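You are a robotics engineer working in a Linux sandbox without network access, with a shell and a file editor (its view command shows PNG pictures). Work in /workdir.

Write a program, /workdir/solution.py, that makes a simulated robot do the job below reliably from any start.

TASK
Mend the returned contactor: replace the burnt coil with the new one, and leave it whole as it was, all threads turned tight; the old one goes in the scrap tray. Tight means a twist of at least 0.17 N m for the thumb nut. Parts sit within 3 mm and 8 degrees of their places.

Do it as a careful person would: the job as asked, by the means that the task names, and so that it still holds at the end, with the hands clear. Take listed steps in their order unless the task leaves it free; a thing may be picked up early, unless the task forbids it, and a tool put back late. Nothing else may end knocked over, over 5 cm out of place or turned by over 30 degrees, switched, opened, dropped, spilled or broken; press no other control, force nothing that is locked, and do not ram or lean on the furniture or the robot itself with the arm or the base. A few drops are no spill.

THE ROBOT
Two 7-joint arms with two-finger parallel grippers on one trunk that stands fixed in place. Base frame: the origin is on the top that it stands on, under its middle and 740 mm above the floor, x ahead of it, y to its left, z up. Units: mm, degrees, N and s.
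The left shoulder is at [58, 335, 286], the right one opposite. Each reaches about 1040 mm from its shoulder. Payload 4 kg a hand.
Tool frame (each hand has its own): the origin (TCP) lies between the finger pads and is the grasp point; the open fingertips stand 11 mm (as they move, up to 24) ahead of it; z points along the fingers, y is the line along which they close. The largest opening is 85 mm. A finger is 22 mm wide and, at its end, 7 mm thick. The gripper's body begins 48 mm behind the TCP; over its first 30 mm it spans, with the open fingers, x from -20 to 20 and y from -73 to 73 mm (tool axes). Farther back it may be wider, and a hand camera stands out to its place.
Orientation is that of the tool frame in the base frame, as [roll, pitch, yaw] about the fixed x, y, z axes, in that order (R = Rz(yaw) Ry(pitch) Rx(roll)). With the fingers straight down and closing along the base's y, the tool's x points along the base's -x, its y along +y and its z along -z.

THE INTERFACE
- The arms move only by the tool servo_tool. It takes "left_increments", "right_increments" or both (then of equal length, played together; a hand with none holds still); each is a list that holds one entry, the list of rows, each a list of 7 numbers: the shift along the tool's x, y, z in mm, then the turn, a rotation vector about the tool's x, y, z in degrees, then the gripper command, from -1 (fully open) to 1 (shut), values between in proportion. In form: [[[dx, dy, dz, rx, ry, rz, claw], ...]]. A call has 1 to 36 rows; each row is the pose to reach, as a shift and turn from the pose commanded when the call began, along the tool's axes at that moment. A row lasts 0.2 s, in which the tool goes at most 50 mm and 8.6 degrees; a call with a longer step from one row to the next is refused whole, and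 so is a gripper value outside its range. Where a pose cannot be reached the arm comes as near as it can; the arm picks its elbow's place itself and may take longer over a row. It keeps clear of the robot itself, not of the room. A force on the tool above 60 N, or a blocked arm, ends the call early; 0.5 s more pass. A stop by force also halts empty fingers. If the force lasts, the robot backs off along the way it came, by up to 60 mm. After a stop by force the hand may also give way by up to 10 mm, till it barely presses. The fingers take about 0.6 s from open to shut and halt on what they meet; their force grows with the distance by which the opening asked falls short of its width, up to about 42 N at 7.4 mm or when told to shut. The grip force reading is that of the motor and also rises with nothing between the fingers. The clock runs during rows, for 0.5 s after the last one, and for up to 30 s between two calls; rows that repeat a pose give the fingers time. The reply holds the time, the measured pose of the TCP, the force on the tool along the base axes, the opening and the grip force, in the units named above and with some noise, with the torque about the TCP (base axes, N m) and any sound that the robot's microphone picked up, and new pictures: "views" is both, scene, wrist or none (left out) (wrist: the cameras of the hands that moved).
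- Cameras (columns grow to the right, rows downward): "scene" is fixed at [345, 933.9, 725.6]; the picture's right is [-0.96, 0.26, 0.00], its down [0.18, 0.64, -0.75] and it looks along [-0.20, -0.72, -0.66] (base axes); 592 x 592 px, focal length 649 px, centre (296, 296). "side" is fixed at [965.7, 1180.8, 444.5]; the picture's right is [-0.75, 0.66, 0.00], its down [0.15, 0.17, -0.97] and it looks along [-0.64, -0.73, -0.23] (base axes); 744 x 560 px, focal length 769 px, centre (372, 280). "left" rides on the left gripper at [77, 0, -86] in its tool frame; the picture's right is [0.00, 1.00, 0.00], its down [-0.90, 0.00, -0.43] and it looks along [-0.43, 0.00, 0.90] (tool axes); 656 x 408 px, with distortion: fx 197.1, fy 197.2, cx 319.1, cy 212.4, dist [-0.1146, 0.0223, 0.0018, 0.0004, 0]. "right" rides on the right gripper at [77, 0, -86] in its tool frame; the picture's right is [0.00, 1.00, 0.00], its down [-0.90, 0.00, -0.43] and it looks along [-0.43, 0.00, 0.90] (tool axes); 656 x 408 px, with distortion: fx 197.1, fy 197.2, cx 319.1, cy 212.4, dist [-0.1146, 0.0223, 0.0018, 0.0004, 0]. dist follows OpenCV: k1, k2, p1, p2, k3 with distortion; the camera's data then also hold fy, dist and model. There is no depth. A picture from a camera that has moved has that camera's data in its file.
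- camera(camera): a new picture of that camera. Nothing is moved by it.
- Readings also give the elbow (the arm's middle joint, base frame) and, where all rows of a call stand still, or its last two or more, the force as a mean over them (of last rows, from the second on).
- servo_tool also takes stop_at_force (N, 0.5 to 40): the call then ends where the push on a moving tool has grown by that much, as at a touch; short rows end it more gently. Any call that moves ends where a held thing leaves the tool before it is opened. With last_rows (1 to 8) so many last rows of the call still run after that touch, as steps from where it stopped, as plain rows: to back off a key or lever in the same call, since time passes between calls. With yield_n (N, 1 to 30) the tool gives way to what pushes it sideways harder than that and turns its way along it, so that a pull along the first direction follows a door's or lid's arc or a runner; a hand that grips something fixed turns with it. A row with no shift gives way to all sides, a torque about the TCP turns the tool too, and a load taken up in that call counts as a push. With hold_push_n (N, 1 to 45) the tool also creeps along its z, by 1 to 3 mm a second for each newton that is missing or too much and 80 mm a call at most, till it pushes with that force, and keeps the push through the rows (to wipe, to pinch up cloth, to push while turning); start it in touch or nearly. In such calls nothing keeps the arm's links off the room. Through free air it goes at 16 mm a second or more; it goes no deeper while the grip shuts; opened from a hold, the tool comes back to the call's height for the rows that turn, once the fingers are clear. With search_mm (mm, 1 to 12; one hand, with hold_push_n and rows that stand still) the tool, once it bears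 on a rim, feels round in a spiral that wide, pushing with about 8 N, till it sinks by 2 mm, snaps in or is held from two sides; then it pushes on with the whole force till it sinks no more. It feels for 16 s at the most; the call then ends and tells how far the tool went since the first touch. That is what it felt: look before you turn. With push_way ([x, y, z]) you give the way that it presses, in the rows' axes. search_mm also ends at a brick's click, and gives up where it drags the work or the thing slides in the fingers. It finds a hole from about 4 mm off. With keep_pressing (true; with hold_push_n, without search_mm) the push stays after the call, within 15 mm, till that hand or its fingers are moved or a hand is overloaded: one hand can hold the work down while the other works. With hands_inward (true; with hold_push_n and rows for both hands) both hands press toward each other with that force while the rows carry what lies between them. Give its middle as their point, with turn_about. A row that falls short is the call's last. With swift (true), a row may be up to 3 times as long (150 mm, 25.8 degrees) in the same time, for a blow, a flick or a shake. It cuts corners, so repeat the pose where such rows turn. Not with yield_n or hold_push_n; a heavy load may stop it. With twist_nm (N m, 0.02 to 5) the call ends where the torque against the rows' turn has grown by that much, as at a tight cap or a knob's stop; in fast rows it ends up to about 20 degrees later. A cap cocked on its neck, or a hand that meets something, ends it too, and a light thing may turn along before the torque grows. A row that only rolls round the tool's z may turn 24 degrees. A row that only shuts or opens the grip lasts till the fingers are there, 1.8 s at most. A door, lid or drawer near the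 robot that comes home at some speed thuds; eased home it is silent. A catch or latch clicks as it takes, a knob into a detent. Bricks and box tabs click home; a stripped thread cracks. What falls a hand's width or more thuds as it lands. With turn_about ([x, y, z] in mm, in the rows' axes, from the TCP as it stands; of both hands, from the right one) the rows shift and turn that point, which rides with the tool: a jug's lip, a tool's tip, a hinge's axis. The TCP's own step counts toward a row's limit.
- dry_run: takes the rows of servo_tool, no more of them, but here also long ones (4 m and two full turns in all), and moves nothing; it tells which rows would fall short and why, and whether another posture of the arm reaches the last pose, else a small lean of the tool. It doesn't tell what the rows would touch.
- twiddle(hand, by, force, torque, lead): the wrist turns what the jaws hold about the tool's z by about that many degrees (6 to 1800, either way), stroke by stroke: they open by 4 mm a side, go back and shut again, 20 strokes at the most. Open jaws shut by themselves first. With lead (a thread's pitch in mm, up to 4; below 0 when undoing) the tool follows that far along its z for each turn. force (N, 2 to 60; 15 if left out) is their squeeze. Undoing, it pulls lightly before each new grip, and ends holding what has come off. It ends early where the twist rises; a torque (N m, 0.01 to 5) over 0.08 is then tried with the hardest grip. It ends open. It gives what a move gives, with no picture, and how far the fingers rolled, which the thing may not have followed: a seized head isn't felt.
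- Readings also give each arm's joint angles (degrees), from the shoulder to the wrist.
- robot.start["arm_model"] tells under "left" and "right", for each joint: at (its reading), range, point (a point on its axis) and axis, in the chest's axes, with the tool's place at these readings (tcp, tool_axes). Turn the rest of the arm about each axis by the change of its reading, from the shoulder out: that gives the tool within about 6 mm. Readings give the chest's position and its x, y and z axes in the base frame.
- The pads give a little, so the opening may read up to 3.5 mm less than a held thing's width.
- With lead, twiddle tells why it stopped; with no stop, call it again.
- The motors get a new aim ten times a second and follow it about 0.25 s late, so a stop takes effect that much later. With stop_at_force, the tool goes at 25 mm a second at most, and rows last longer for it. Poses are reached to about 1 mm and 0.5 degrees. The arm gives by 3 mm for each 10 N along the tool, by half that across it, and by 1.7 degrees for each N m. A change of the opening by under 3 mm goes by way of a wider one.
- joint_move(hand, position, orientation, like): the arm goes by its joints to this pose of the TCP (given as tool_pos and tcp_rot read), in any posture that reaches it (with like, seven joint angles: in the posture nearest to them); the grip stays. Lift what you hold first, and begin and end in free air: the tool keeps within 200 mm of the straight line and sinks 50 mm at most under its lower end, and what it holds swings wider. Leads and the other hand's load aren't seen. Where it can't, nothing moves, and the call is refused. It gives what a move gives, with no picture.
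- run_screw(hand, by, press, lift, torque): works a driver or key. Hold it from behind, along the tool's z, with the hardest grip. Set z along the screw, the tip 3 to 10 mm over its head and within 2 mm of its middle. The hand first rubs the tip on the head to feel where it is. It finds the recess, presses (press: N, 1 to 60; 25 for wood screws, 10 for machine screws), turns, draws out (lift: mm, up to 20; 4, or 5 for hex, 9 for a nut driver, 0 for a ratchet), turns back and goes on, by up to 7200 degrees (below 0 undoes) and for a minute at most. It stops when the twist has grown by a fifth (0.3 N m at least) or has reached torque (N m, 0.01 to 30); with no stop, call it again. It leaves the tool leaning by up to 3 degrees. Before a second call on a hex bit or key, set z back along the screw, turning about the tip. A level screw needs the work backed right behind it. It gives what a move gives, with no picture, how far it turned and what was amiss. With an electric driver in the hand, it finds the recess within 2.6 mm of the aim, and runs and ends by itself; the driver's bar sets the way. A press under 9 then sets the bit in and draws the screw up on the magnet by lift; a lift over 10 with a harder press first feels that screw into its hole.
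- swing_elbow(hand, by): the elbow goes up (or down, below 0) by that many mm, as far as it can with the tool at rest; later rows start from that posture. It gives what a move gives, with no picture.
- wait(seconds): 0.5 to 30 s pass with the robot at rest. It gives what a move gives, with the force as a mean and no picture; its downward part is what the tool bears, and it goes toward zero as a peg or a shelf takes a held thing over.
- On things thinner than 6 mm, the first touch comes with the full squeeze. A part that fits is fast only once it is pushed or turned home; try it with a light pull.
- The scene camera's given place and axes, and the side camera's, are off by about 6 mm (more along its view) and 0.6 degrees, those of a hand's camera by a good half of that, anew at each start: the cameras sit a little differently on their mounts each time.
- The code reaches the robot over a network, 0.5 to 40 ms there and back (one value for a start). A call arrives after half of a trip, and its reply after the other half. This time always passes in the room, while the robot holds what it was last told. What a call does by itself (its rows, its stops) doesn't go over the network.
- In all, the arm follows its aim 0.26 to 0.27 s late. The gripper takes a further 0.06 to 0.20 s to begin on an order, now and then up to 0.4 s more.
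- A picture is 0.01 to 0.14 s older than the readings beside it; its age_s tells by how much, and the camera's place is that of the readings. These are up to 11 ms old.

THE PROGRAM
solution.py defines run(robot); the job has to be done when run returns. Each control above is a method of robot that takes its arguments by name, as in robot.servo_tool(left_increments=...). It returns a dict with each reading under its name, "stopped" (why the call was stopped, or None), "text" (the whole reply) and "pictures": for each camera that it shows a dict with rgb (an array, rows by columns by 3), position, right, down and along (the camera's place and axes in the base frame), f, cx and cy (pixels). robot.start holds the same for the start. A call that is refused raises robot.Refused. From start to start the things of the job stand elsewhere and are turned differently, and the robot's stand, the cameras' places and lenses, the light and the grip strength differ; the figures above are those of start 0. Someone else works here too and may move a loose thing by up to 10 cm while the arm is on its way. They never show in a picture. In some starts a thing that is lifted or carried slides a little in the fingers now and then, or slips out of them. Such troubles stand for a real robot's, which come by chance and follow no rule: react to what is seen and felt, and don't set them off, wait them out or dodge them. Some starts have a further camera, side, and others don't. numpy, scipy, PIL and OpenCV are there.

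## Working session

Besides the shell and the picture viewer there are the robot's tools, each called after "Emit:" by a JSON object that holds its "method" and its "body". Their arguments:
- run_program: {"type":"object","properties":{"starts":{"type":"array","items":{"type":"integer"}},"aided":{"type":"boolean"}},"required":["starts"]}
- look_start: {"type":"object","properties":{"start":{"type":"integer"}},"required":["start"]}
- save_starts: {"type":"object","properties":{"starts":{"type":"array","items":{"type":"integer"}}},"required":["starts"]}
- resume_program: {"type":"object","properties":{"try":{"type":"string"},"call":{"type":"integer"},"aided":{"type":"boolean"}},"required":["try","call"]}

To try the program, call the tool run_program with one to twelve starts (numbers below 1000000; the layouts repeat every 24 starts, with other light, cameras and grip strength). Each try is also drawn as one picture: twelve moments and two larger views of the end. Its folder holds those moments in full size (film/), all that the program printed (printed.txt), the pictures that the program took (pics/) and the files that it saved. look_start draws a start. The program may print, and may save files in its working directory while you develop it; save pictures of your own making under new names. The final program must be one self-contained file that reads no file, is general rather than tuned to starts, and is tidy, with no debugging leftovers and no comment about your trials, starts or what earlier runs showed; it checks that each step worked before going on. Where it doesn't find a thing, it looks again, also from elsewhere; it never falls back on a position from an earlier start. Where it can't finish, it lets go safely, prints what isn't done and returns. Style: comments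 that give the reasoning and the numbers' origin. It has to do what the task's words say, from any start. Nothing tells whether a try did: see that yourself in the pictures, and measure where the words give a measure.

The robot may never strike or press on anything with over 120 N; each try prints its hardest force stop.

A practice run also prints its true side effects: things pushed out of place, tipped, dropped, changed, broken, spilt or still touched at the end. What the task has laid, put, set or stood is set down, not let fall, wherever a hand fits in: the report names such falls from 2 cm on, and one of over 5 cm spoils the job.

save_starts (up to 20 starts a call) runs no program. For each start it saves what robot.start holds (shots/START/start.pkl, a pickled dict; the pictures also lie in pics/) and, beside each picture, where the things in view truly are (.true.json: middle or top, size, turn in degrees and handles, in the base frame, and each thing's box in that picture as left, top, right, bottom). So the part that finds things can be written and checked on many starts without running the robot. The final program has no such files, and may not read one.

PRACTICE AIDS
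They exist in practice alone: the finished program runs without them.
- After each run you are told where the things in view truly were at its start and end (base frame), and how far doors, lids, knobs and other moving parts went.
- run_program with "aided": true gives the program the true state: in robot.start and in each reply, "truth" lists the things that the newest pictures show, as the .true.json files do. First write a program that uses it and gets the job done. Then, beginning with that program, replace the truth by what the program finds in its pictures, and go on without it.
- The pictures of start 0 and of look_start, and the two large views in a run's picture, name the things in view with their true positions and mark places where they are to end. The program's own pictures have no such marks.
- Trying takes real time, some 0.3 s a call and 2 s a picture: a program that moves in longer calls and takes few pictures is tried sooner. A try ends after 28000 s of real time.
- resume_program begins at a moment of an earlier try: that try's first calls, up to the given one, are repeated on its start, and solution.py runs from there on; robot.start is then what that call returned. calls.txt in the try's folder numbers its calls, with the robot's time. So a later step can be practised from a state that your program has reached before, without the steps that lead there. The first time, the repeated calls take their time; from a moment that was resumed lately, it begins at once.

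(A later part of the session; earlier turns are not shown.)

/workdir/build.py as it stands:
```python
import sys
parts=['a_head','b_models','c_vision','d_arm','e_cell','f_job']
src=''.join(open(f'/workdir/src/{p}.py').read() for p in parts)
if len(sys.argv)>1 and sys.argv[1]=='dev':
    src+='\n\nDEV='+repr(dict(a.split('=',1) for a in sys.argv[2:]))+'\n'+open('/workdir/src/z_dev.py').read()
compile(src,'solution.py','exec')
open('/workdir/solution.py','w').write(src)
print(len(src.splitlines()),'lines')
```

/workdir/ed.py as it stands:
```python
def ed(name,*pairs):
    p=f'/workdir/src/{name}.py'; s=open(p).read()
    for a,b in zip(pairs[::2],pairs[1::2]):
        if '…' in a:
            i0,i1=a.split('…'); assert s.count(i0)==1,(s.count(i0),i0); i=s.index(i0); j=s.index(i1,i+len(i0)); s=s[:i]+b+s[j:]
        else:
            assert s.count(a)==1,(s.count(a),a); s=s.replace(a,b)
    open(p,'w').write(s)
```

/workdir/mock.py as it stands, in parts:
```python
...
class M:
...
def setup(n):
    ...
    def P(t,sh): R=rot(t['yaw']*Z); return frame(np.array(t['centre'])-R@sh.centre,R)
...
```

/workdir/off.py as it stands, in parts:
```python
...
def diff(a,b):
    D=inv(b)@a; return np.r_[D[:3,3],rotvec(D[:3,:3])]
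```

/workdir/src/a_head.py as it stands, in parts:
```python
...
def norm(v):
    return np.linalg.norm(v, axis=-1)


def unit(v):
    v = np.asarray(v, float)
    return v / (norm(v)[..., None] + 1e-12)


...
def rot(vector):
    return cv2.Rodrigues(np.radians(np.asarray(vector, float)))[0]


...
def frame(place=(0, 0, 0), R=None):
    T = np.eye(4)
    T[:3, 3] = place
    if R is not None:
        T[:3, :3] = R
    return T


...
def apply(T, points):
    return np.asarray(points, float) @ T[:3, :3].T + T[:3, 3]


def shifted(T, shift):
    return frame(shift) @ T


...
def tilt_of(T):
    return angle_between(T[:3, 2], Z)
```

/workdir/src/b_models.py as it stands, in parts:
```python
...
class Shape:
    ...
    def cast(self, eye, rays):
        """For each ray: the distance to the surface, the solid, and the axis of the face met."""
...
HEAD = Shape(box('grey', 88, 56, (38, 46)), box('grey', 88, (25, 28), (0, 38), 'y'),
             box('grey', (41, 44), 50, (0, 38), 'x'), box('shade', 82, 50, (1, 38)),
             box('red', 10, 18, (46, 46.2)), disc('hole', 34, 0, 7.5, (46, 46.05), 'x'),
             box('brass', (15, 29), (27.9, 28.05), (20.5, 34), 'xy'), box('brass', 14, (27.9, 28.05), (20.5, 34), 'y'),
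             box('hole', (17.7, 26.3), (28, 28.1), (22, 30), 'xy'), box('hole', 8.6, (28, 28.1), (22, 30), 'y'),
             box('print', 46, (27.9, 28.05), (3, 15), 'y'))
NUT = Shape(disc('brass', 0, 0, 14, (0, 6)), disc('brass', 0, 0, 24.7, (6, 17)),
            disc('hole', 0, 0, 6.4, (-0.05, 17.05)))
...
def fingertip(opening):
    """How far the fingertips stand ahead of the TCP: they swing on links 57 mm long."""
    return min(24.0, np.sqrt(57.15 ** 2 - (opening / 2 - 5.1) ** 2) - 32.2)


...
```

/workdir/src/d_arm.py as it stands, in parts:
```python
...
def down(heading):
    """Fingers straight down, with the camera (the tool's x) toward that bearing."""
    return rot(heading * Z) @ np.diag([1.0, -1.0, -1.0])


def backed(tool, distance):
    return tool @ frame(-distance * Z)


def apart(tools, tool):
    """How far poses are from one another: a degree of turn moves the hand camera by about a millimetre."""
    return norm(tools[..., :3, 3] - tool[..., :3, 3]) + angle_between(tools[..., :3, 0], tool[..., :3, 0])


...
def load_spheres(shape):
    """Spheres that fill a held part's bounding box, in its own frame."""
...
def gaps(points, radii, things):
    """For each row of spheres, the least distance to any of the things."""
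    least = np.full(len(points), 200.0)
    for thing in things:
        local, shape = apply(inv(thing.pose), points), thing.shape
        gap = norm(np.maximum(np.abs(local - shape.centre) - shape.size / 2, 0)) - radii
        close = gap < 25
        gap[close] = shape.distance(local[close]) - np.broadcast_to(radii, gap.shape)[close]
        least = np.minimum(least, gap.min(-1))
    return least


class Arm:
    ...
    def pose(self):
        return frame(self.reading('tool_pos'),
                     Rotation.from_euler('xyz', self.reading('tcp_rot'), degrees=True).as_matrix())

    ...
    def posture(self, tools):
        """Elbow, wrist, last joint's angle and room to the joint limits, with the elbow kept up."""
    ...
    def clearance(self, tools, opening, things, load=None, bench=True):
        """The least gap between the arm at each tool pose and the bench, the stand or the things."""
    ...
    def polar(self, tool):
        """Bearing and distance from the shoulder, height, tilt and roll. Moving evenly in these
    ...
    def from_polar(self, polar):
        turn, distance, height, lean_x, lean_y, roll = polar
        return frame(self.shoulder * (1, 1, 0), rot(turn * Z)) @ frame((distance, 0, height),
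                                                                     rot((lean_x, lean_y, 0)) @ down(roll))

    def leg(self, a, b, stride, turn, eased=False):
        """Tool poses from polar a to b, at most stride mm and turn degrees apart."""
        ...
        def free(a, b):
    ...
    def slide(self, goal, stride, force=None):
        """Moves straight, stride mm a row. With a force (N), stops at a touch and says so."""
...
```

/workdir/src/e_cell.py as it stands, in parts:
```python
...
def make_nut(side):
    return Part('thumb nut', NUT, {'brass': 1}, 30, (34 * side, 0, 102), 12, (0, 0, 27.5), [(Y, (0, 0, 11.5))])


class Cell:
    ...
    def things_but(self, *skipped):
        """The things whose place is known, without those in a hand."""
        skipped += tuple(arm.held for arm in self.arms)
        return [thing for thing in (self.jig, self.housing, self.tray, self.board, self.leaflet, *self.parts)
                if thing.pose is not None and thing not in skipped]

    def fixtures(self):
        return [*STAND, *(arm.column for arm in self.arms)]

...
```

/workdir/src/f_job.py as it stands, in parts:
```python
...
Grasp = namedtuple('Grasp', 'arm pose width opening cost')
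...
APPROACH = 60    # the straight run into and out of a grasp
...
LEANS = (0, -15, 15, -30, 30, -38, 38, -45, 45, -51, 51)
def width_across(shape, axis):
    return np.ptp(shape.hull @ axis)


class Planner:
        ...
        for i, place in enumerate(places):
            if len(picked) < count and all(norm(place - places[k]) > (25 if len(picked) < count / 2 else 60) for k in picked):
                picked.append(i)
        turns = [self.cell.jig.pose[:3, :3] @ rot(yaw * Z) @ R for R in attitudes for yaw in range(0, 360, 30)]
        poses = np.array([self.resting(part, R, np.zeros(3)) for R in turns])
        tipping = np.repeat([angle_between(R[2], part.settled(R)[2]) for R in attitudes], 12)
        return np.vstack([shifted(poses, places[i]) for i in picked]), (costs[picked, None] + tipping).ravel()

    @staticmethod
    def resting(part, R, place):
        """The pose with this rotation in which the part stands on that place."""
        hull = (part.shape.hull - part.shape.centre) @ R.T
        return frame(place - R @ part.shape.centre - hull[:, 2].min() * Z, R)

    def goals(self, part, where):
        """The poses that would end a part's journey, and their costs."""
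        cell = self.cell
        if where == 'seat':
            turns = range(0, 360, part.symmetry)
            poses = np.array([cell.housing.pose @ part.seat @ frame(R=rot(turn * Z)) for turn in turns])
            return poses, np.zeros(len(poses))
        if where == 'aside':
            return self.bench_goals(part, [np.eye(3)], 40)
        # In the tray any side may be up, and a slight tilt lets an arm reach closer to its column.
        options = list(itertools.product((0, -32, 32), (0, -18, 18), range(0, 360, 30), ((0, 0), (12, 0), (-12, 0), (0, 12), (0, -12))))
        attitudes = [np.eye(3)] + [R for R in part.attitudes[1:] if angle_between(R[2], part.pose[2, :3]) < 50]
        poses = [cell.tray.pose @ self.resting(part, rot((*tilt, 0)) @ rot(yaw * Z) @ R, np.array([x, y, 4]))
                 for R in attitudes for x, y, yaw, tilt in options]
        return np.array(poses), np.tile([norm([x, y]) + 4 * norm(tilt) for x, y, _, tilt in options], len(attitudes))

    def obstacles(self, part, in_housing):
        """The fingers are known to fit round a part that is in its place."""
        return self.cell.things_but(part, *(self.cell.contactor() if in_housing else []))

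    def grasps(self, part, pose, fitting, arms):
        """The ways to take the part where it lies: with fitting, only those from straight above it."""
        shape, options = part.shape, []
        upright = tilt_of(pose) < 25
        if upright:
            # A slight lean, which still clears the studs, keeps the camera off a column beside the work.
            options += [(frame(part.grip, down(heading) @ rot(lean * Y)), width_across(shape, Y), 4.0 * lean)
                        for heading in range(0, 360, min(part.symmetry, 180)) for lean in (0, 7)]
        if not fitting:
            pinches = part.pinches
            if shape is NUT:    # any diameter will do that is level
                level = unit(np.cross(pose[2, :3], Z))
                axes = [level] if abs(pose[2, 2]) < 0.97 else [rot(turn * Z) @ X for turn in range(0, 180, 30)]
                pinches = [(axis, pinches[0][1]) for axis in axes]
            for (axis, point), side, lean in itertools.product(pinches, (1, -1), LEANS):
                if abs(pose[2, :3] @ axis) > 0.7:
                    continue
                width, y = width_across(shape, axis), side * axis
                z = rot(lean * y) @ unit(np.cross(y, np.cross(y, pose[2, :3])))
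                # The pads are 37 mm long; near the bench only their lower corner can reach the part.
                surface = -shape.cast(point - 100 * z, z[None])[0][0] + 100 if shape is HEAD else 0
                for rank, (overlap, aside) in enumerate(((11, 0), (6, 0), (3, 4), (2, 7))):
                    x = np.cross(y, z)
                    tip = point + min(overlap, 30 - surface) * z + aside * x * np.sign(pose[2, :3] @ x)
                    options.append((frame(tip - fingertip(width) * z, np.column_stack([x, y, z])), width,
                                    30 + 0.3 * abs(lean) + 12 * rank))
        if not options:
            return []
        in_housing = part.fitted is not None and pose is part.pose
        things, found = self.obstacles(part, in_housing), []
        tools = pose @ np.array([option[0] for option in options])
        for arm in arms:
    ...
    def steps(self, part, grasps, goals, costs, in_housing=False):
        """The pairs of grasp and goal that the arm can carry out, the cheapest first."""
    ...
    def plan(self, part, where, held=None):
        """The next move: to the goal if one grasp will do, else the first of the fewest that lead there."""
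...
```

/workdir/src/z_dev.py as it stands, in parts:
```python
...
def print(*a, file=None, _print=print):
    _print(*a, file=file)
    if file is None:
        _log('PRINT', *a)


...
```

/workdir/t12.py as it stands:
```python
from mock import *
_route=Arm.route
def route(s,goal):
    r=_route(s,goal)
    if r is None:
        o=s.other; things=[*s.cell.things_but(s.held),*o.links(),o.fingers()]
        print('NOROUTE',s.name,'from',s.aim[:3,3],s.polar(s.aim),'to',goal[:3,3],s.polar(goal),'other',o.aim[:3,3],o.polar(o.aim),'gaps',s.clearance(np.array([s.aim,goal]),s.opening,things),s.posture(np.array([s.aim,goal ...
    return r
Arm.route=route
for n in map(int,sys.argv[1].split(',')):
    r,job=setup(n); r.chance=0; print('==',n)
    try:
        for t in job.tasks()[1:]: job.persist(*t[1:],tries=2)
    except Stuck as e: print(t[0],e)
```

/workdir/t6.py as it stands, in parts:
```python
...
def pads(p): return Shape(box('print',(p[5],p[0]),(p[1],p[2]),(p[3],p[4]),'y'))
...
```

```bash
cd /workdir && python3 - <<'E'
from ed import ed
ed('d_arm',
"""        def free(a, b):…    # -- moving""",'''        def free(a, b, margin=14):
            tools = np.array([self.from_polar(a), *self.leg(a, b, 12, 6)])
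            _, _, roll, room = self.posture(tools)
            if room.min() < slack or np.abs(np.diff(roll)).max() > 45:
                return False
            # Near either end the way may be as tight as that end is.
            needed = np.minimum(margin, (end_gaps - 2 + apart(tools[:, None], ends) / 30).min(1))
            return (self.clearance(tools, opening, things, load) >= needed).all()

        def raised(polar, height):
            return np.r_[polar[:2], max(polar[2], height), polar[3:]]

        def legs(way):
            return [(p, q) for p, q in zip(way, way[1:]) if np.abs(p - q).max() > 1e-3]

        a, b = self.polar(self.aim), self.polar(goal)
        heights = [h for h in (0, 110, 150, 190, 240, 310, 380) if h == 0 or h > min(a[2], b[2])]
        ways = [[a, b]] * bool(abs(a[2] - b[2]) < 30 or norm(ends[0, :2, 3] - ends[1, :2, 3]) < 30)
        ways += [[a, raised(a, h or b[2]), raised(b, h or a[2]), b] for h in heights]
        for way in ways:
            if all(free(p, q) for p, q in legs(way)):
                return legs(way)
        return legs(detour(a, b, free)) or None

''',
"""class Arm:""",'''def detour(a, b, free):
    """Waypoints between two polar poses, found by growing a random tree from each till they meet."""
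    chance, trees = np.random.default_rng(1), ([[a]], [[b]])
    scale = np.array([8, 1, 1, 3, 3, 1])    # about how many mm each coordinate moves the hand
    for k in range(900):
        tree, other, margin = trees[k % 2], trees[1 - k % 2], max(7, 14 - k / 50)
        target = a + chance.random(6) * (b - a) + chance.normal(size=6) * (15, 130, 0, 10, 10, 60)
        target[2] = chance.uniform(max(80, min(a[2], b[2])), 380)
        branch = min(tree, key=lambda path: norm((path[-1] - target) * scale))
        node = branch[-1] + (target - branch[-1]) * chance.random(6) * (chance.random(6) < 0.6)
        if not free(branch[-1], node, margin):
            continue
        tree.append([*branch, node])
        rest = min(other, key=lambda path: norm((path[-1] - node) * scale))
        if free(node, rest[-1], margin):
            way = [*branch, node, *rest[::-1]][::1 - 2 * (k % 2)]
            for i in range(len(way) - 2, 0, -1):
                if free(way[i - 1], way[i + 1], margin):
                    del way[i]
            return way
    return []


class Arm:''')
ed('f_job',
"""                for _ in range(4):
                    if arm.held or…    # -- picking""","""                for _ in range(0 if arm.held else 4):
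                    tools = np.array([arm.aim, backed(arm.aim, 30)])
                    now, then = arm.clearance(tools, arm.opening, self.cell.things_but())
                    if now > 25 or then < min(now, 8) - 3 or arm.aim[2, 3] > 200:
                        break
                    arm.slide(tools[1], 10)

""")
E
python3 t12.py 2,5,14,18,22,16,0,13
```

```text
== 2
== 5
== 14
== 18
== 22
== 16
== 0
== 13
```

```bash
cd /workdir && export OMP_NUM_THREADS=1 OPENBLAS_NUM_THREADS=1; (timeout 560 python3 mock.py all 0.25 1 > /tmp/m1.txt 2>&1 &  timeout 560 python3 mock.py all 0.25 2 > /tmp/m2.txt 2>&1; wait); cat /tmp/m1.txt /tmp/m2.txt | grep -v 'slipped out' | uniq -c | cut -c1-230 | sed 's/strokes.*//'
```

```text
      5 Trying again: the armature lies where the fingers cannot take it.
      1 0 right STUCK fit the armature: the armature lies where the fingers cannot take it LAST ['armature up[ 0.6  0.  -0.8] at[-117.   49.]'] lifts 8 drops 2 calls 167 t 431 cpu 5 
      4 Trying again: the thumb nut lies where the fingers cannot take it.
      1 1 left STUCK put on and tighten a thumb nut: the thumb nut lies where the fingers cannot take it LAST ['thumb nut up[-0.1  1.   0. ] at[ 52. 190.]'] lifts 13 drops 3 calls 226 t 564 cpu 4 
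      1 2 left ok lifts 17 drops 2 calls 351 t 869 cpu 24 
      1 3 left ok lifts 14 drops 2 calls 262 t 661 cpu 6 
      1 4 right ok lifts 24 drops 7 calls 397 t 927 cpu 21 
      1 5 left ok lifts 17 drops 4 calls 350 t 835 cpu 7 
      1 6 left ok lifts 12 drops 1 calls 236 t 624 cpu 3 
      1 7 left ok lifts 15 drops 3 calls 271 t 680 cpu 4 
      4 Trying again: the thumb nut lies where the fingers cannot take it.
      1 8 right STUCK put on and tighten a thumb nut: the thumb nut lies where the fingers cannot take it LAST ['thumb nut up[-0.1  1.   0. ] at[187. -74.]'] lifts 19 drops 4 calls 306 t 750 cpu 13 
      1 9 left ok lifts 13 drops 2 calls 248 t 628 cpu 3 
      1 10 right ok lifts 14 drops 2 calls 281 t 698 cpu 5 
      1 11 left ok lifts 22 drops 6 calls 372 t 947 cpu 8 
      4 Trying again: the thumb nut lies where the fingers cannot take it.
      1 12 left STUCK lay the nut aside: the thumb nut lies where the fingers cannot take it LAST ['thumb nut up[-0.1  1.   0. ] at[ 14. -70.]'] lifts 2 drops 1 calls 60 t 193 cpu 2 
      4 Trying again: the thumb nut lies where the fingers cannot take it.
      1 13 right STUCK put on and tighten a thumb nut: the thumb nut lies where the fingers cannot take it LAST ['thumb nut up[-0.1  1.   0. ] at[-56. 208.]'] lifts 13 drops 2 calls 236 t 590 cpu 5 
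      1 14 right ok lifts 17 drops 4 calls 331 t 828 cpu 12 
      1 16 right ok lifts 14 drops 4 calls 275 t 686 cpu 6 
      1 17 left ok lifts 22 drops 7 calls 362 t 888 cpu 6 
      3 Trying again: the thumb nut lies where the fingers cannot take it.
      1 18 right STUCK put on and tighten a thumb nut: the thumb nut lies where the fingers cannot take it LAST ['thumb nut up[-0.1  0.7  0.7] at[-149.   97.]'] lifts 14 drops 4 calls 277 t 735 cpu 24 
      1 19 left ok lifts 11 drops 1 calls 227 t 589 cpu 2 
      1 20 left ok lifts 10 drops 0 calls 206 t 531 cpu 2 
      4 Trying again: the new coil lies where the fingers cannot take it.
      1 21 right STUCK fit the new coil: the new coil lies where the fingers cannot take it LAST ['new coil up[ 0. -1.  0.] at[-142.  -10.]'] lifts 6 drops 2 calls 128 t 339 cpu 3 
      5 Trying again: the thumb nut lies where the fingers cannot take it.
      1 22 right STUCK put on and tighten a thumb nut: the thumb nut lies where the fingers cannot take it LAST ['head up[-0.  0. -1.] at[  -3. -128.]'] lifts 16 drops 3 calls 271 t 653 cpu 24 
      1 23 left ok lifts 17 drops 5 calls 301 t 756 cpu 6 
      1 0 right ok lifts 13 drops 1 calls 270 t 673 cpu 9 
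      1 1 left ok lifts 16 drops 4 calls 281 t 692 cpu 4 
      3 Trying again: the left arm has no free way.
      1 2 left STUCK put on and tighten a thumb nut: the left arm has no free way LAST ['thumb nut up[-0.1  0.7  0.7] at[65. 87.]'] lifts 17 drops 4 calls 297 t 733 cpu 43 
      1 3 left ok lifts 26 drops 10 calls 410 t 973 cpu 9 
      1 4 right ok lifts 14 drops 2 calls 276 t 673 cpu 3 
      1    VIEWS 1 thumb nut [ -85.7 -287.5    8.6]
      4 Trying again: the thumb nut lies where the fingers cannot take it.
      1 5 left STUCK put on and tighten a thumb nut: the thumb nut lies where the fingers cannot take it LAST ['thumb nut up[0. 0. 1.] at[-112.  146.]'] lifts 16 drops 4 calls 270 t 620 cpu 12 
      1 6 left ok lifts 27 drops 10 calls 428 t 1027 cpu 7 
      1 7 left ok lifts 16 drops 4 calls 282 t 694 cpu 4 
      4 Trying again: the thumb nut lies where the fingers cannot take it.
      1 8 right STUCK put on and tighten a thumb nut: the thumb nut lies where the fingers cannot take it LAST ['thumb nut up[-0.1  0.7  0.7] at[ 18. 159.]'] lifts 15 drops 4 calls 268 t 645 cpu 6 
      1 9 left ok lifts 11 drops 2 calls 231 t 603 cpu 4 
      1 10 right ok lifts 16 drops 3 calls 307 t 741 cpu 7 
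      1 11 left ok lifts 10 drops 0 calls 207 t 539 cpu 2 
      1 12 left ok lifts 24 drops 7 calls 390 t 966 cpu 9 
      1 13 right ok lifts 25 drops 7 calls 424 t 1045 cpu 21 
      5 Trying again: the thumb nut lies where the fingers cannot take it.
      1 14 right STUCK put on and tighten a thumb nut: the thumb nut lies where the fingers cannot take it LAST ['thumb nut up[-0.  0. -1.] at[64. 89.]'] lifts 9 drops 1 calls 173 t 423 cpu 82 
      1 16 right ok lifts 18 drops 4 calls 317 t 747 cpu 8 
      1 17 left ok lifts 13 drops 2 calls 246 t 631 cpu 3 
      1 19 left ok lifts 18 drops 5 calls 319 t 801 cpu 6 
      1 20 left ok lifts 11 drops 1 calls 219 t 563 cpu 2 
      1 21 right ok lifts 20 drops 5 calls 356 t 894 cpu 9 
      1 22 right ok lifts 34 drops 12 calls 537 t 1253 cpu 44 
      1 23 left ok lifts 21 drops 5 calls 354 t 885 cpu 8 
```

```bash
cd /workdir && cat > gmap.py <<'E'
"""python3 gmap.py LAYOUT PARTINDEX [full]: where a dropped part can be taken (digit = attitudes that fail)"""
from mock import *
n=int(sys.argv[1]); r,job=setup(n); c=job.cell; P=job.planner; part=c.parts[int(sys.argv[2])]; full=len(sys.argv)>3
part.fitted=None
if part is c.armature or 'coil' in part.name:
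    for p in c.parts[:3]: p.fitted=None; p.pose=None
print(part.name,[np.round(R[2],1).tolist() for R in part.attitudes])
L=load_spheres(part.shape); random.seed(1); bad=np.zeros(len(part.attitudes)); tot=0
for y in range(200,-161,-30):
    row=''
    for x in range(-240,241,20):
        place=apply(c.jig.pose,(x,y,0))*(1,1,0); f=0; ok=True
        for k,R in enumerate(part.attitudes):
            for h in (0,10):
                part.pose=Planner.resting(part,rot(random.uniform(0,360)*Z)@R,place+h*Z)
                if gaps(apply(part.pose,L[:,:3])[None],L[:,3],c.things_but(part)+c.fixtures())[0]>-.5 and (h==0 or (abs(x)<75 and abs(y)<50)): break
            else: ok=False; break
            if full:
                try: P.plan(part,'seat')
                except Mishap: f+=1; bad[k]+=1
            elif not P.grasps(part,part.pose,False,c.arms): f+=1; bad[k]+=1
        row+=' #' if not ok else ' .' if not f else f'{f:2d}'; tot+=ok
    print(f'{y:4d}',row,flush=True)
print(bad/tot*100)
E
export OMP_NUM_THREADS=1 OPENBLAS_NUM_THREADS=1; (timeout 500 python3 gmap.py 1 0 > /tmp/m1.txt & timeout 500 python3 gmap.py 8 0 > /tmp/m2.txt; wait); cat /tmp/m1.txt /tmp/m2.txt
```

```text
thumb nut [[0.0, 0.0, 1.0], [-0.1, 1.0, 0.0], [-0.1, 0.7, 0.7], [-0.0, 0.0, -1.0]]
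 200  4 4 4 4 4 4 2 4 3 3 3 2 2 1 2 1 1 1 . . . . . . .
 170  # # # # # # # # # # # # 4 4 4 4 4 4 3 3 1 1 . . .
 140  . . . 1 . 1 1 2 # # # # # # # # # # # # # 1 . . .
 110  . . . . . . . . . . . . . . . . . . . 1 . . . . .
  80  . . . . . . . . . . . . . . . . . . . . . . . . .
  50  . . . 1 1 . . 1 # # # # # # # # # . . . . . . . 1
  20  . . 2 # # # 1 . # # # # # # # # # . . . . . . . .
 -10  . . # # # # 1 2 # # # # # # # # # . . . . . . . 1
 -40  . . . 1 1 1 . . # # # # # # # # # 1 . . . . . . .
 -70  . . . . . . . . . 1 . 1 2 . 2 2 1 . . . . . . . .
-100  . . . . . . . . . . . . . . 1 1 1 . . . . . . . .
-130  . . . . . . . . . . . . . . . 1 1 2 . . . . 1 # #
-160  . . . . . . . . . . . . . . . . . . . . . 2 # # #
[ 6.  19.  16.3  8.3]
thumb nut [[0.0, 0.0, 1.0], [-0.1, 1.0, 0.0], [-0.1, 0.7, 0.7], [-0.0, 0.0, -1.0]]
 200  4 4 4 4 3 3 3 2 1 1 1 1 . 1 . . 2 2 . . . . . . .
 170  # # # # # # # # 4 4 4 4 2 3 2 2 2 . 1 . . . . . .
 140  . . 2 1 2 1 # # # # # # # # # # # 4 4 4 3 1 . . .
 110  . 1 . . . . . . . 1 . 1 1 3 # # # # # # # 1 . . .
  80  . . 1 2 1 1 . . . . 1 . . . . . . . . . 2 . . . .
  50  . . # # # # 2 . # # # # # # # # # . . . . . . . .
  20  # # # # # # 1 2 # # # # # # # # # . . . . . . . .
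 -10  # # . 1 1 1 2 2 # # # # # # # # # 1 1 1 . . . . .
 -40  # # # # # # # 4 # # # # # # # # # 4 1 . 1 . 1 . .
 -70  # # # # # # # # 4 3 2 2 . 1 . 1 2 1 2 1 2 . 1 . .
-100  # # # # # # # # 2 . . . . . . . . 1 4 # # # # # 1
-130  # 1 2 # # # # 1 1 . . . . . . . . 2 # # # # # # 2
-160  . . . 1 1 1 . 1 . . . . . . . . . . # # # # # # 3
[ 8.7 33.  29.6 15.5]
```

```bash
cd /workdir && python3 - <<'E'
from ed import ed
ed('f_job',
"""    def grasps(self, part, pose, fitting, arms):…    def steps(""",'''    @staticmethod
    def pinches(part, up):
        """Lists of (grasp, width, cost) for a part with that side up. Each list is one way of
        holding the hand, with ever less of the part between the pads."""
        shape, pinches = part.shape, part.pinches
        if shape is NUT:    # any diameter will do that is level
            axes = [unit(np.cross(up, Z))] if abs(up[2]) < 0.97 else [rot(turn * Z) @ X for turn in range(0, 180, 30)]
            pinches = [(axis, pinches[0][1]) for axis in axes] + pinches[1:]
        for (axis, point), side, lean in itertools.product(pinches, (1, -1), LEANS):
            if abs(up @ axis) > 0.7:
                continue
            width, y = width_across(shape, axis), side * axis
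            z = rot(lean * y) @ unit(np.cross(y, np.cross(y, up)))
            x = np.cross(y, z)
            # The pads are 37 mm long; near the bench only their lower corner can reach the part.
            surface = 100 - shape.cast(point - 100 * z, z[None])[0][0] if shape is HEAD else 0
            tips = [point + min(overlap, 30 - surface) * z + aside * x * np.sign(up @ x)
                    for overlap, aside in ((11, 0), (6, 0), (3, 4), (2, 7))]
            yield [(frame(tip - fingertip(width) * z, np.column_stack([x, y, z])), width, 30 + 0.3 * abs(lean) + 12 * rank)
                   for rank, tip in enumerate(tips)]

    def grasps(self, part, pose, fitting, arms):
        """The ways to take the part where it lies: with fitting, only those from above it."""
        groups = [] if fitting else list(self.pinches(part, pose[2, :3]))
        if tilt_of(pose) < 25:
            # A slight lean, which still clears the studs, keeps the camera off a column beside the work.
            groups += [[(frame(part.grip, down(heading) @ rot(lean * Y)), width_across(part.shape, Y), 4.0 * lean)]
                       for heading in range(0, 360, min(part.symmetry, 180)) for lean in (0, 7)]
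        if not groups:
            return []
        group, grips, widths, costs = map(np.array, zip(*[(k, *option) for k, g in enumerate(groups) for option in g]))
        things = self.obstacles(part, part.fitted is not None and pose is part.pose)
        tools, found = pose @ grips, {}
        for arm, width in itertools.product(arms, set(widths)):
            room = np.min([arm.posture(t)[3] for t in (tools, backed(tools, APPROACH), shifted(tools, 50 * Z))], axis=0)
            some = np.flatnonzero((room > 0) & (widths == width))
            some = some[arm.clearance(tools[some], width, things) > 0.8]
            for play in (22, 14, 8, 5):
                opening = min(85, width + play)
                gap = np.array([arm.clearance(backed(tools[some], d), opening, things, bench=False)
                                for d in (0, APPROACH / 3, APPROACH)])
                free = (gap.min(0) > 1.5) & (gap[-1] > 6)
                for i, least in zip(some[free], gap.min(0)[free]):
                    cost = (costs[i] + 2 * (22 - play) + 3 * max(0, 12 - least) + 3 * max(0, 12 - room[i])
                            + 40 * (arm is not self.cell.worker))
                    found.setdefault((arm, group[i]), []).append(Grasp(arm, grips[i], width, opening, cost))
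                some = some[~free]
        return [min(options, key=lambda grasp: grasp.cost) for options in found.values()]

''')
ed('e_cell',"[(Y, (0, 0, 11.5))])","[(Y, (0, 0, 11.5)), (Z, (0, 0, 8.5))])")
ed('d_arm',"least = np.minimum(least, gap.min(-1))","least = np.minimum(least, gap.min(-1, initial=np.inf))")
E
export OMP_NUM_THREADS=1 OPENBLAS_NUM_THREADS=1; time (timeout 500 python3 gmap.py 8 0 > /tmp/m2.txt & timeout 300 python3 mock.py 0,2,4,6,11,12,14,18,22 | cut -c1-100; wait); cat /tmp/m2.txt
```

```text
0 right ok lifts 12 drops 0 calls 262 t 650 cpu 4 strokes [120.0, 216.0]
2 left ok lifts 11 drops 0 calls 260 t 645 cpu 4 strokes [216.0, 84.0]
4 right ok lifts 11 drops 0 calls 235 t 577 cpu 2 strokes [216.0, 168.0]
6 left ok lifts 10 drops 0 calls 208 t 541 cpu 2 strokes [216.0, 216.0]
11 left ok lifts 10 drops 0 calls 207 t 539 cpu 2 strokes [216.0, 216.0]
12 left ok lifts 10 drops 0 calls 211 t 548 cpu 2 strokes [216.0, 216.0]
14 right ok lifts 11 drops 0 calls 242 t 604 cpu 3 strokes [120.0, 216.0]
18 right ok lifts 11 drops 0 calls 242 t 637 cpu 9 strokes [120.0, 216.0]
22 right ok lifts 11 drops 0 calls 233 t 576 cpu 3 strokes [216.0, 168.0]
thumb nut [[0.0, 0.0, 1.0], [-0.1, 1.0, 0.0], [-0.1, 0.7, 0.7], [-0.0, 0.0, -1.0]]
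 200  4 4 4 4 2 3 2 . . . . 1 . 1 . . 1 1 . . . . . . .
 170  # # # # # # # # 4 4 4 4 2 3 1 1 1 . 1 . . . . . .
 140  . . 1 . 1 . # # # # # # # # # # # 4 4 4 2 1 . . .
 110  . . . . . . . . . . . . 1 2 # # # # # # # . . . .
  80  . . 1 1 . 1 . . . . 1 . . . . . . . . . 1 . . . .
  50  . . # # # # 1 . # # # # # # # # # . . . . . . . .
  20  # # # # # # . 1 # # # # # # # # # . . . . . . . .
 -10  # # . . 1 . 1 2 # # # # # # # # # . . 1 . . . . .
 -40  # # # # # # # 4 # # # # # # # # # 3 1 . 1 . . . .
 -70  # # # # # # # # 4 2 2 2 . 1 . . 1 . 2 1 1 . . . .
-100  # # # # # # # # 2 . . . . . . . . . 4 # # # # # .
-130  # 1 1 # # # # . 1 . . . . . . . . 1 # # # # # # 2
-160  . . . 1 1 1 . 1 . . . . . . . . . . # # # # # # 3
[ 8.3 12.6 28.6 15. ]
real	1m56.081s
user	2m25.653s
sys	0m0.425s
```

```bash
cd /workdir && rm -rf runs/021_start{0,5,8,11,18} runs/022* && python3 build.py dev limit=2400
```

```text
2134 lines
```

Emit:
{"method": "run_program", "body": {"starts": [3,0,5,8,11,18], "aided": true}}

```text
start 3: the program ran to its end; ended at 956 s after 439 calls; force stops 0; side effects: none; picture: runs/023_start3/film.png
truly, at the start (base frame, mm): new coil middle [526.0, 711.0, 21.0], turned -151.0 degrees; contact head middle [364.0, 378.0, 79.0], turned -135.0 degrees; thumb nut middle [388.0, 402.0, 110.0], turned -135.0 degrees; thumb nut middle [340.0, 354.0, 110.0], turned -135.0 degrees; burnt coil middle [363.0, 379.0, 42.0], turned -135.0 degrees; scrap tray top [125.0, 140.0, 4.0], turned -124.0 degrees; spare coil kit board middle [558.0, 629.0, 4.0], turned -171.0 degrees; magnet housing middle [364.0, 378.0, 62.0], turned -135.0 degrees; coil change leaflet middle [569.0, 181.0, 133.0], turned -124.0 degrees; repair jig middle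 [364.0, 378.0, 9.0], turned -135.0 degrees; yellow box middle [138.0, -74.0, 8.0], turned -134.0 degrees
truly, at the end (base frame, mm): new coil middle [364.0, 379.0, 42.0], turned -136.0 degrees; contact head middle [364.0, 378.0, 79.0], turned -136.0 degrees; thumb nut middle [389.0, 402.0, 110.0], turned 110.0 degrees; thumb nut middle [340.0, 354.0, 110.0], turned 134.0 degrees; burnt coil middle [123.0, 139.0, 21.0], turned 179.0 degrees; scrap tray top [125.0, 140.0, 4.0], turned -124.0 degrees; magnet housing middle [364.0, 378.0, 62.0], turned -136.0 degrees; repair jig middle [364.0, 378.0, 9.0], turned -135.0 degrees; coil change leaflet middle [569.0, 181.0, 133.0], turned -124.0 degrees; spare coil kit board middle [558.0, 629.0, 4.0], turned -171.0 degrees; yellow box middle [138.0, -74.0, 8.0], turned -134.0 degrees; scrap tray middle [125.0, 140.0, 15.0], turned -124.0 degrees
Trying again: a part slipped out of the fingers.
Trying again: a part slipped out of the fingers.
The contactor is mended.

start 0: the program ran to its end; ended at 132 s after 60 calls; force stops 0; side effects: none; picture: runs/023_start0/film.png
truly, at the start (base frame, mm): new coil middle [68.0, -102.0, 22.0], turned 25.0 degrees; contact head middle [110.0, 175.0, 79.0], turned 90.0 degrees; thumb nut middle [110.0, 141.0, 110.0], turned 90.0 degrees; thumb nut middle [110.0, 209.0, 110.0], turned 90.0 degrees; burnt coil middle [112.0, 175.0, 42.0], turned 90.0 degrees; scrap tray top [191.0, 510.0, 4.0], turned 127.0 degrees; magnet housing middle [110.0, 175.0, 62.0], turned 90.0 degrees; spare coil kit board middle [145.0, -133.0, 4.0], turned 85.0 degrees; repair jig middle [110.0, 175.0, 9.0], turned 90.0 degrees; scrap tray middle [191.0, 510.0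, 15.0], turned 127.0 degrees
truly, at the end (base frame, mm): new coil middle [68.0, -102.0, 22.0], turned 25.0 degrees; contact head middle [110.0, 175.0, 79.0], turned 90.0 degrees; thumb nut middle [110.0, 141.0, 110.0], turned 90.0 degrees; thumb nut middle [110.0, 209.0, 110.0], turned 90.0 degrees; burnt coil middle [112.0, 175.0, 42.0], turned 90.0 degrees; scrap tray top [191.0, 510.0, 4.0], turned 127.0 degrees; magnet housing middle [110.0, 175.0, 62.0], turned 90.0 degrees; repair jig middle [110.0, 175.0, 9.0], turned 90.0 degrees; coil change leaflet middle [-119.0, 270.0, 133.0], turned 89.0 degrees; scrap tray middle [191.0, 510.0, 15.0], turned 127.0 degrees; spare coil kit board middle [145.0, -133.0, 4.0], turned 85.0 degrees
Trying again: the right arm fell short of a pose.
Trying again: the right arm fell short of a pose.
Trying again: the right arm fell short of a pose.
Trying again: the right arm fell short of a pose.
Trying again: the right arm fell short of a pose.
Trying again: the right arm fell short of a pose.
Trying again: the right arm fell short of a pose.
Trying again: the right arm fell short of a pose.
Stopped: the right arm fell short of a pose. Not done: undo a thumb nut; lay the nut aside; undo a thumb nut; lay the nut aside; lift off the head; lift out the armature; put the burnt coil in the scrap tray; fit the new coil; fit the armature; fit the head; put on and tighten a thumb nut; put on and tighten a thumb nut.

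start 5: the program ran to its end; ended at 244 s after 99 calls; force stops 0; side effects: none; picture: runs/023_start5/film.png
truly, at the start (base frame, mm): new coil middle [209.0, -444.0, 17.0], turned 90.0 degrees; contact head middle [60.0, -175.0, 79.0], turned 90.0 degrees; thumb nut middle [60.0, -209.0, 110.0], turned 90.0 degrees; thumb nut middle [60.0, -141.0, 110.0], turned 90.0 degrees; burnt coil middle [61.0, -175.0, 42.0], turned 90.0 degrees; scrap tray top [134.0, 86.0, 4.0], turned 97.0 degrees; spare coil kit board middle [81.0, -517.0, 4.0], turned 125.0 degrees
truly, at the end (base frame, mm): new coil middle [209.0, -444.0, 17.0], turned 90.0 degrees; contact head middle [60.0, -175.0, 79.0], turned 90.0 degrees; thumb nut middle [60.0, -209.0, 110.0], turned 90.0 degrees; thumb nut middle [-40.0, -175.0, 9.0], turned 23.0 degrees; burnt coil middle [61.0, -174.0, 42.0], turned 90.0 degrees; scrap tray top [134.0, 86.0, 4.0], turned 97.0 degrees; magnet housing middle [60.0, -175.0, 62.0], turned 90.0 degrees; repair jig middle [60.0, -175.0, 9.0], turned 90.0 degrees; coil change leaflet middle [-193.0, -302.0, 133.0], turned 102.0 degrees; scrap tray middle [134.0, 86.0, 15.0], turned 97.0 degrees; spare coil kit board middle [81.0, -517.0, 4.0], turned 125.0 degrees
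Trying again: the left arm fell short of a pose.
Trying again: the left arm fell short of a pose.
Trying again: the left arm fell short of a pose.
Trying again: the left arm fell short of a pose.
Trying again: the left arm fell short of a pose.
Trying again: the left arm fell short of a pose.
Trying again: the left arm fell short of a pose.
Trying again: the left arm fell short of a pose.
Stopped: the left arm fell short of a pose. Not done: undo a thumb nut; lay the nut aside; lift off the head; lift out the armature; put the burnt coil in the scrap tray; fit the new coil; fit the armature; fit the head; put on and tighten a thumb nut; put on and tighten a thumb nut.

start 8: the program ran to its end; ended at 499 s after 216 calls; force stops 0; side effects: none; picture: runs/023_start8/film.png
truly, at the start (base frame, mm): new coil middle [182.0, 346.0, 17.0], turned -173.0 degrees; contact head middle [140.0, 175.0, 79.0], turned -90.0 degrees; thumb nut middle [140.0, 209.0, 110.0], turned -90.0 degrees; thumb nut middle [140.0, 141.0, 110.0], turned -90.0 degrees; burnt coil middle [138.0, 175.0, 42.0], turned -90.0 degrees; scrap tray top [94.0, -188.0, 4.0], turned -97.0 degrees; coil change leaflet middle [369.0, 202.0, 133.0], turned -100.0 degrees; magnet housing middle [140.0, 175.0, 62.0], turned -90.0 degrees; repair jig middle [140.0, 175.0, 9.0], turned -90.0 degrees
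truly, at the end (base frame, mm): new coil middle [182.0, 346.0, 17.0], turned -173.0 degrees; sprung armature middle [20.0, 174.0, 21.0], turned -89.0 degrees; contact head middle [159.0, -45.0, 23.0], turned -90.0 degrees; thumb nut middle [140.0, 56.0, 9.0], turned -178.0 degrees; thumb nut middle [241.0, 234.0, 9.0], turned -97.0 degrees; burnt coil middle [97.0, -157.0, 21.0], turned -96.0 degrees; scrap tray top [94.0, -188.0, 4.0], turned -97.0 degrees; magnet housing middle [140.0, 174.0, 62.0], turned -90.0 degrees; repair jig middle [140.0, 175.0, 9.0], turned -90.0 degrees; spare coil kit board middle [88.0, 453.0, 4.0], turned -90.0 degrees; coil change leaflet middle [369.0, 202.0, 133.0], turned -100.0 degrees
Trying again: the right arm fell short of a pose.
Trying again: the right arm fell short of a pose.
Trying again: the right arm fell short of a pose.
Trying again: the right arm fell short of a pose.
Trying again: the right arm fell short of a pose.
Trying again: the right arm fell short of a pose.
Trying again: the right arm fell short of a pose.
Trying again: the right arm fell short of a pose.
Stopped: the right arm fell short of a pose. Not done: fit the new coil; fit the armature; fit the head; put on and tighten a thumb nut; put on and tighten a thumb nut.

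start 11: the program ran to its end; ended at 783 s after 333 calls; force stops 0; side effects: none; picture: runs/023_start11/film.png
truly, at the start (base frame, mm): new coil middle [453.0, 435.0, 17.0], turned -6.0 degrees; contact head middle [294.0, 378.0, 79.0], turned -135.0 degrees; thumb nut middle [318.0, 402.0, 110.0], turned -135.0 degrees; thumb nut middle [269.0, 354.0, 110.0], turned -135.0 degrees; burnt coil middle [292.0, 379.0, 42.0], turned -135.0 degrees; scrap tray top [94.0, 170.0, 4.0], turned -141.0 degrees; coil change leaflet middle [522.0, 176.0, 133.0], turned -122.0 degrees; magnet housing middle [294.0, 378.0, 62.0], turned -135.0 degrees; repair jig middle [294.0, 378.0, 9.0], turned -135.0 degrees; spare coil kit board middle [434.0, 621.0, 4.0], turned -147.0 degrees
truly, at the end (base frame, mm): new coil middle [292.0, 379.0, 42.0], turned -136.0 degrees; contact head middle [293.0, 378.0, 79.0], turned -136.0 degrees; thumb nut middle [317.0, 402.0, 110.0], turned 165.0 degrees; thumb nut middle [269.0, 354.0, 110.0], turned 118.0 degrees; burnt coil middle [89.0, 164.0, 21.0], turned 162.0 degrees; scrap tray top [94.0, 170.0, 4.0], turned -141.0 degrees; magnet housing middle [293.0, 378.0, 62.0], turned -136.0 degrees; repair jig middle [293.0, 378.0, 9.0], turned -135.0 degrees; coil change leaflet middle [522.0, 176.0, 133.0], turned -122.0 degrees; spare coil kit board middle [434.0, 621.0, 4.0], turned -147.0 degrees; scrap tray middle [94.0, 170.0, 15.0], turned -141.0 degrees; yellow box middle [67.0, -74.0, 8.0], turned -134.0 degrees
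The contactor is mended.

start 18: the program ran to its end; ended at 762 s after 225 calls; force stops 0; side effects: none; picture: runs/023_start18/film.png
truly, at the start (base frame, mm): new coil middle [87.0, -91.0, 25.0], turned 64.0 degrees; contact head middle [10.0, 175.0, 79.0], turned 90.0 degrees; thumb nut middle [10.0, 141.0, 110.0], turned 90.0 degrees; thumb nut middle [10.0, 209.0, 110.0], turned 90.0 degrees; burnt coil middle [12.0, 175.0, 42.0], turned 90.0 degrees; scrap tray top [40.0, 490.0, 4.0], turned 96.0 degrees
truly, at the end (base frame, mm): new coil middle [12.0, 174.0, 42.0], turned 90.0 degrees; sprung armature middle [80.0, 175.0, 21.0], turned 19.0 degrees; contact head middle [138.0, 52.0, 23.0], turned 55.0 degrees; thumb nut middle [-49.0, 315.0, 9.0], turned 158.0 degrees; thumb nut middle [111.0, 174.0, 9.0], turned -16.0 degrees; burnt coil middle [39.0, 487.0, 21.0], turned -175.0 degrees; scrap tray top [40.0, 490.0, 4.0], turned 96.0 degrees; magnet housing middle [10.0, 174.0, 62.0], turned 90.0 degrees; repair jig middle [10.0, 175.0, 9.0], turned 90.0 degrees; coil change leaflet middle [-261.0, 281.0, 133.0], turned 86.0 degrees; scrap tray middle [40.0, 490.0, 15.0], turned 96.0 degrees; spare coil kit board middle [57.0, -141.0, 4.0], turned 116.0 degrees; yellow box middle [-150.0, 655.0, 8.0], turned 91.0 degrees
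Trying again: a part slipped out of the fingers.
Trying again: the armature lies where the fingers cannot take it.
Trying again: the armature lies where the fingers cannot take it.
Trying again: the armature lies where the fingers cannot take it.
Trying again: the armature lies where the fingers cannot take it.
Trying again: the armature lies where the fingers cannot take it.
Trying again: the armature lies where the fingers cannot take it.
Trying again: the armature lies where the fingers cannot take it.
Trying again: the armature lies where the fingers cannot take it.
Stopped: the armature lies where the fingers cannot take it. Not done: fit the armature; fit the head; put on and tighten a thumb nut; put on and tighten a thumb nut.
```

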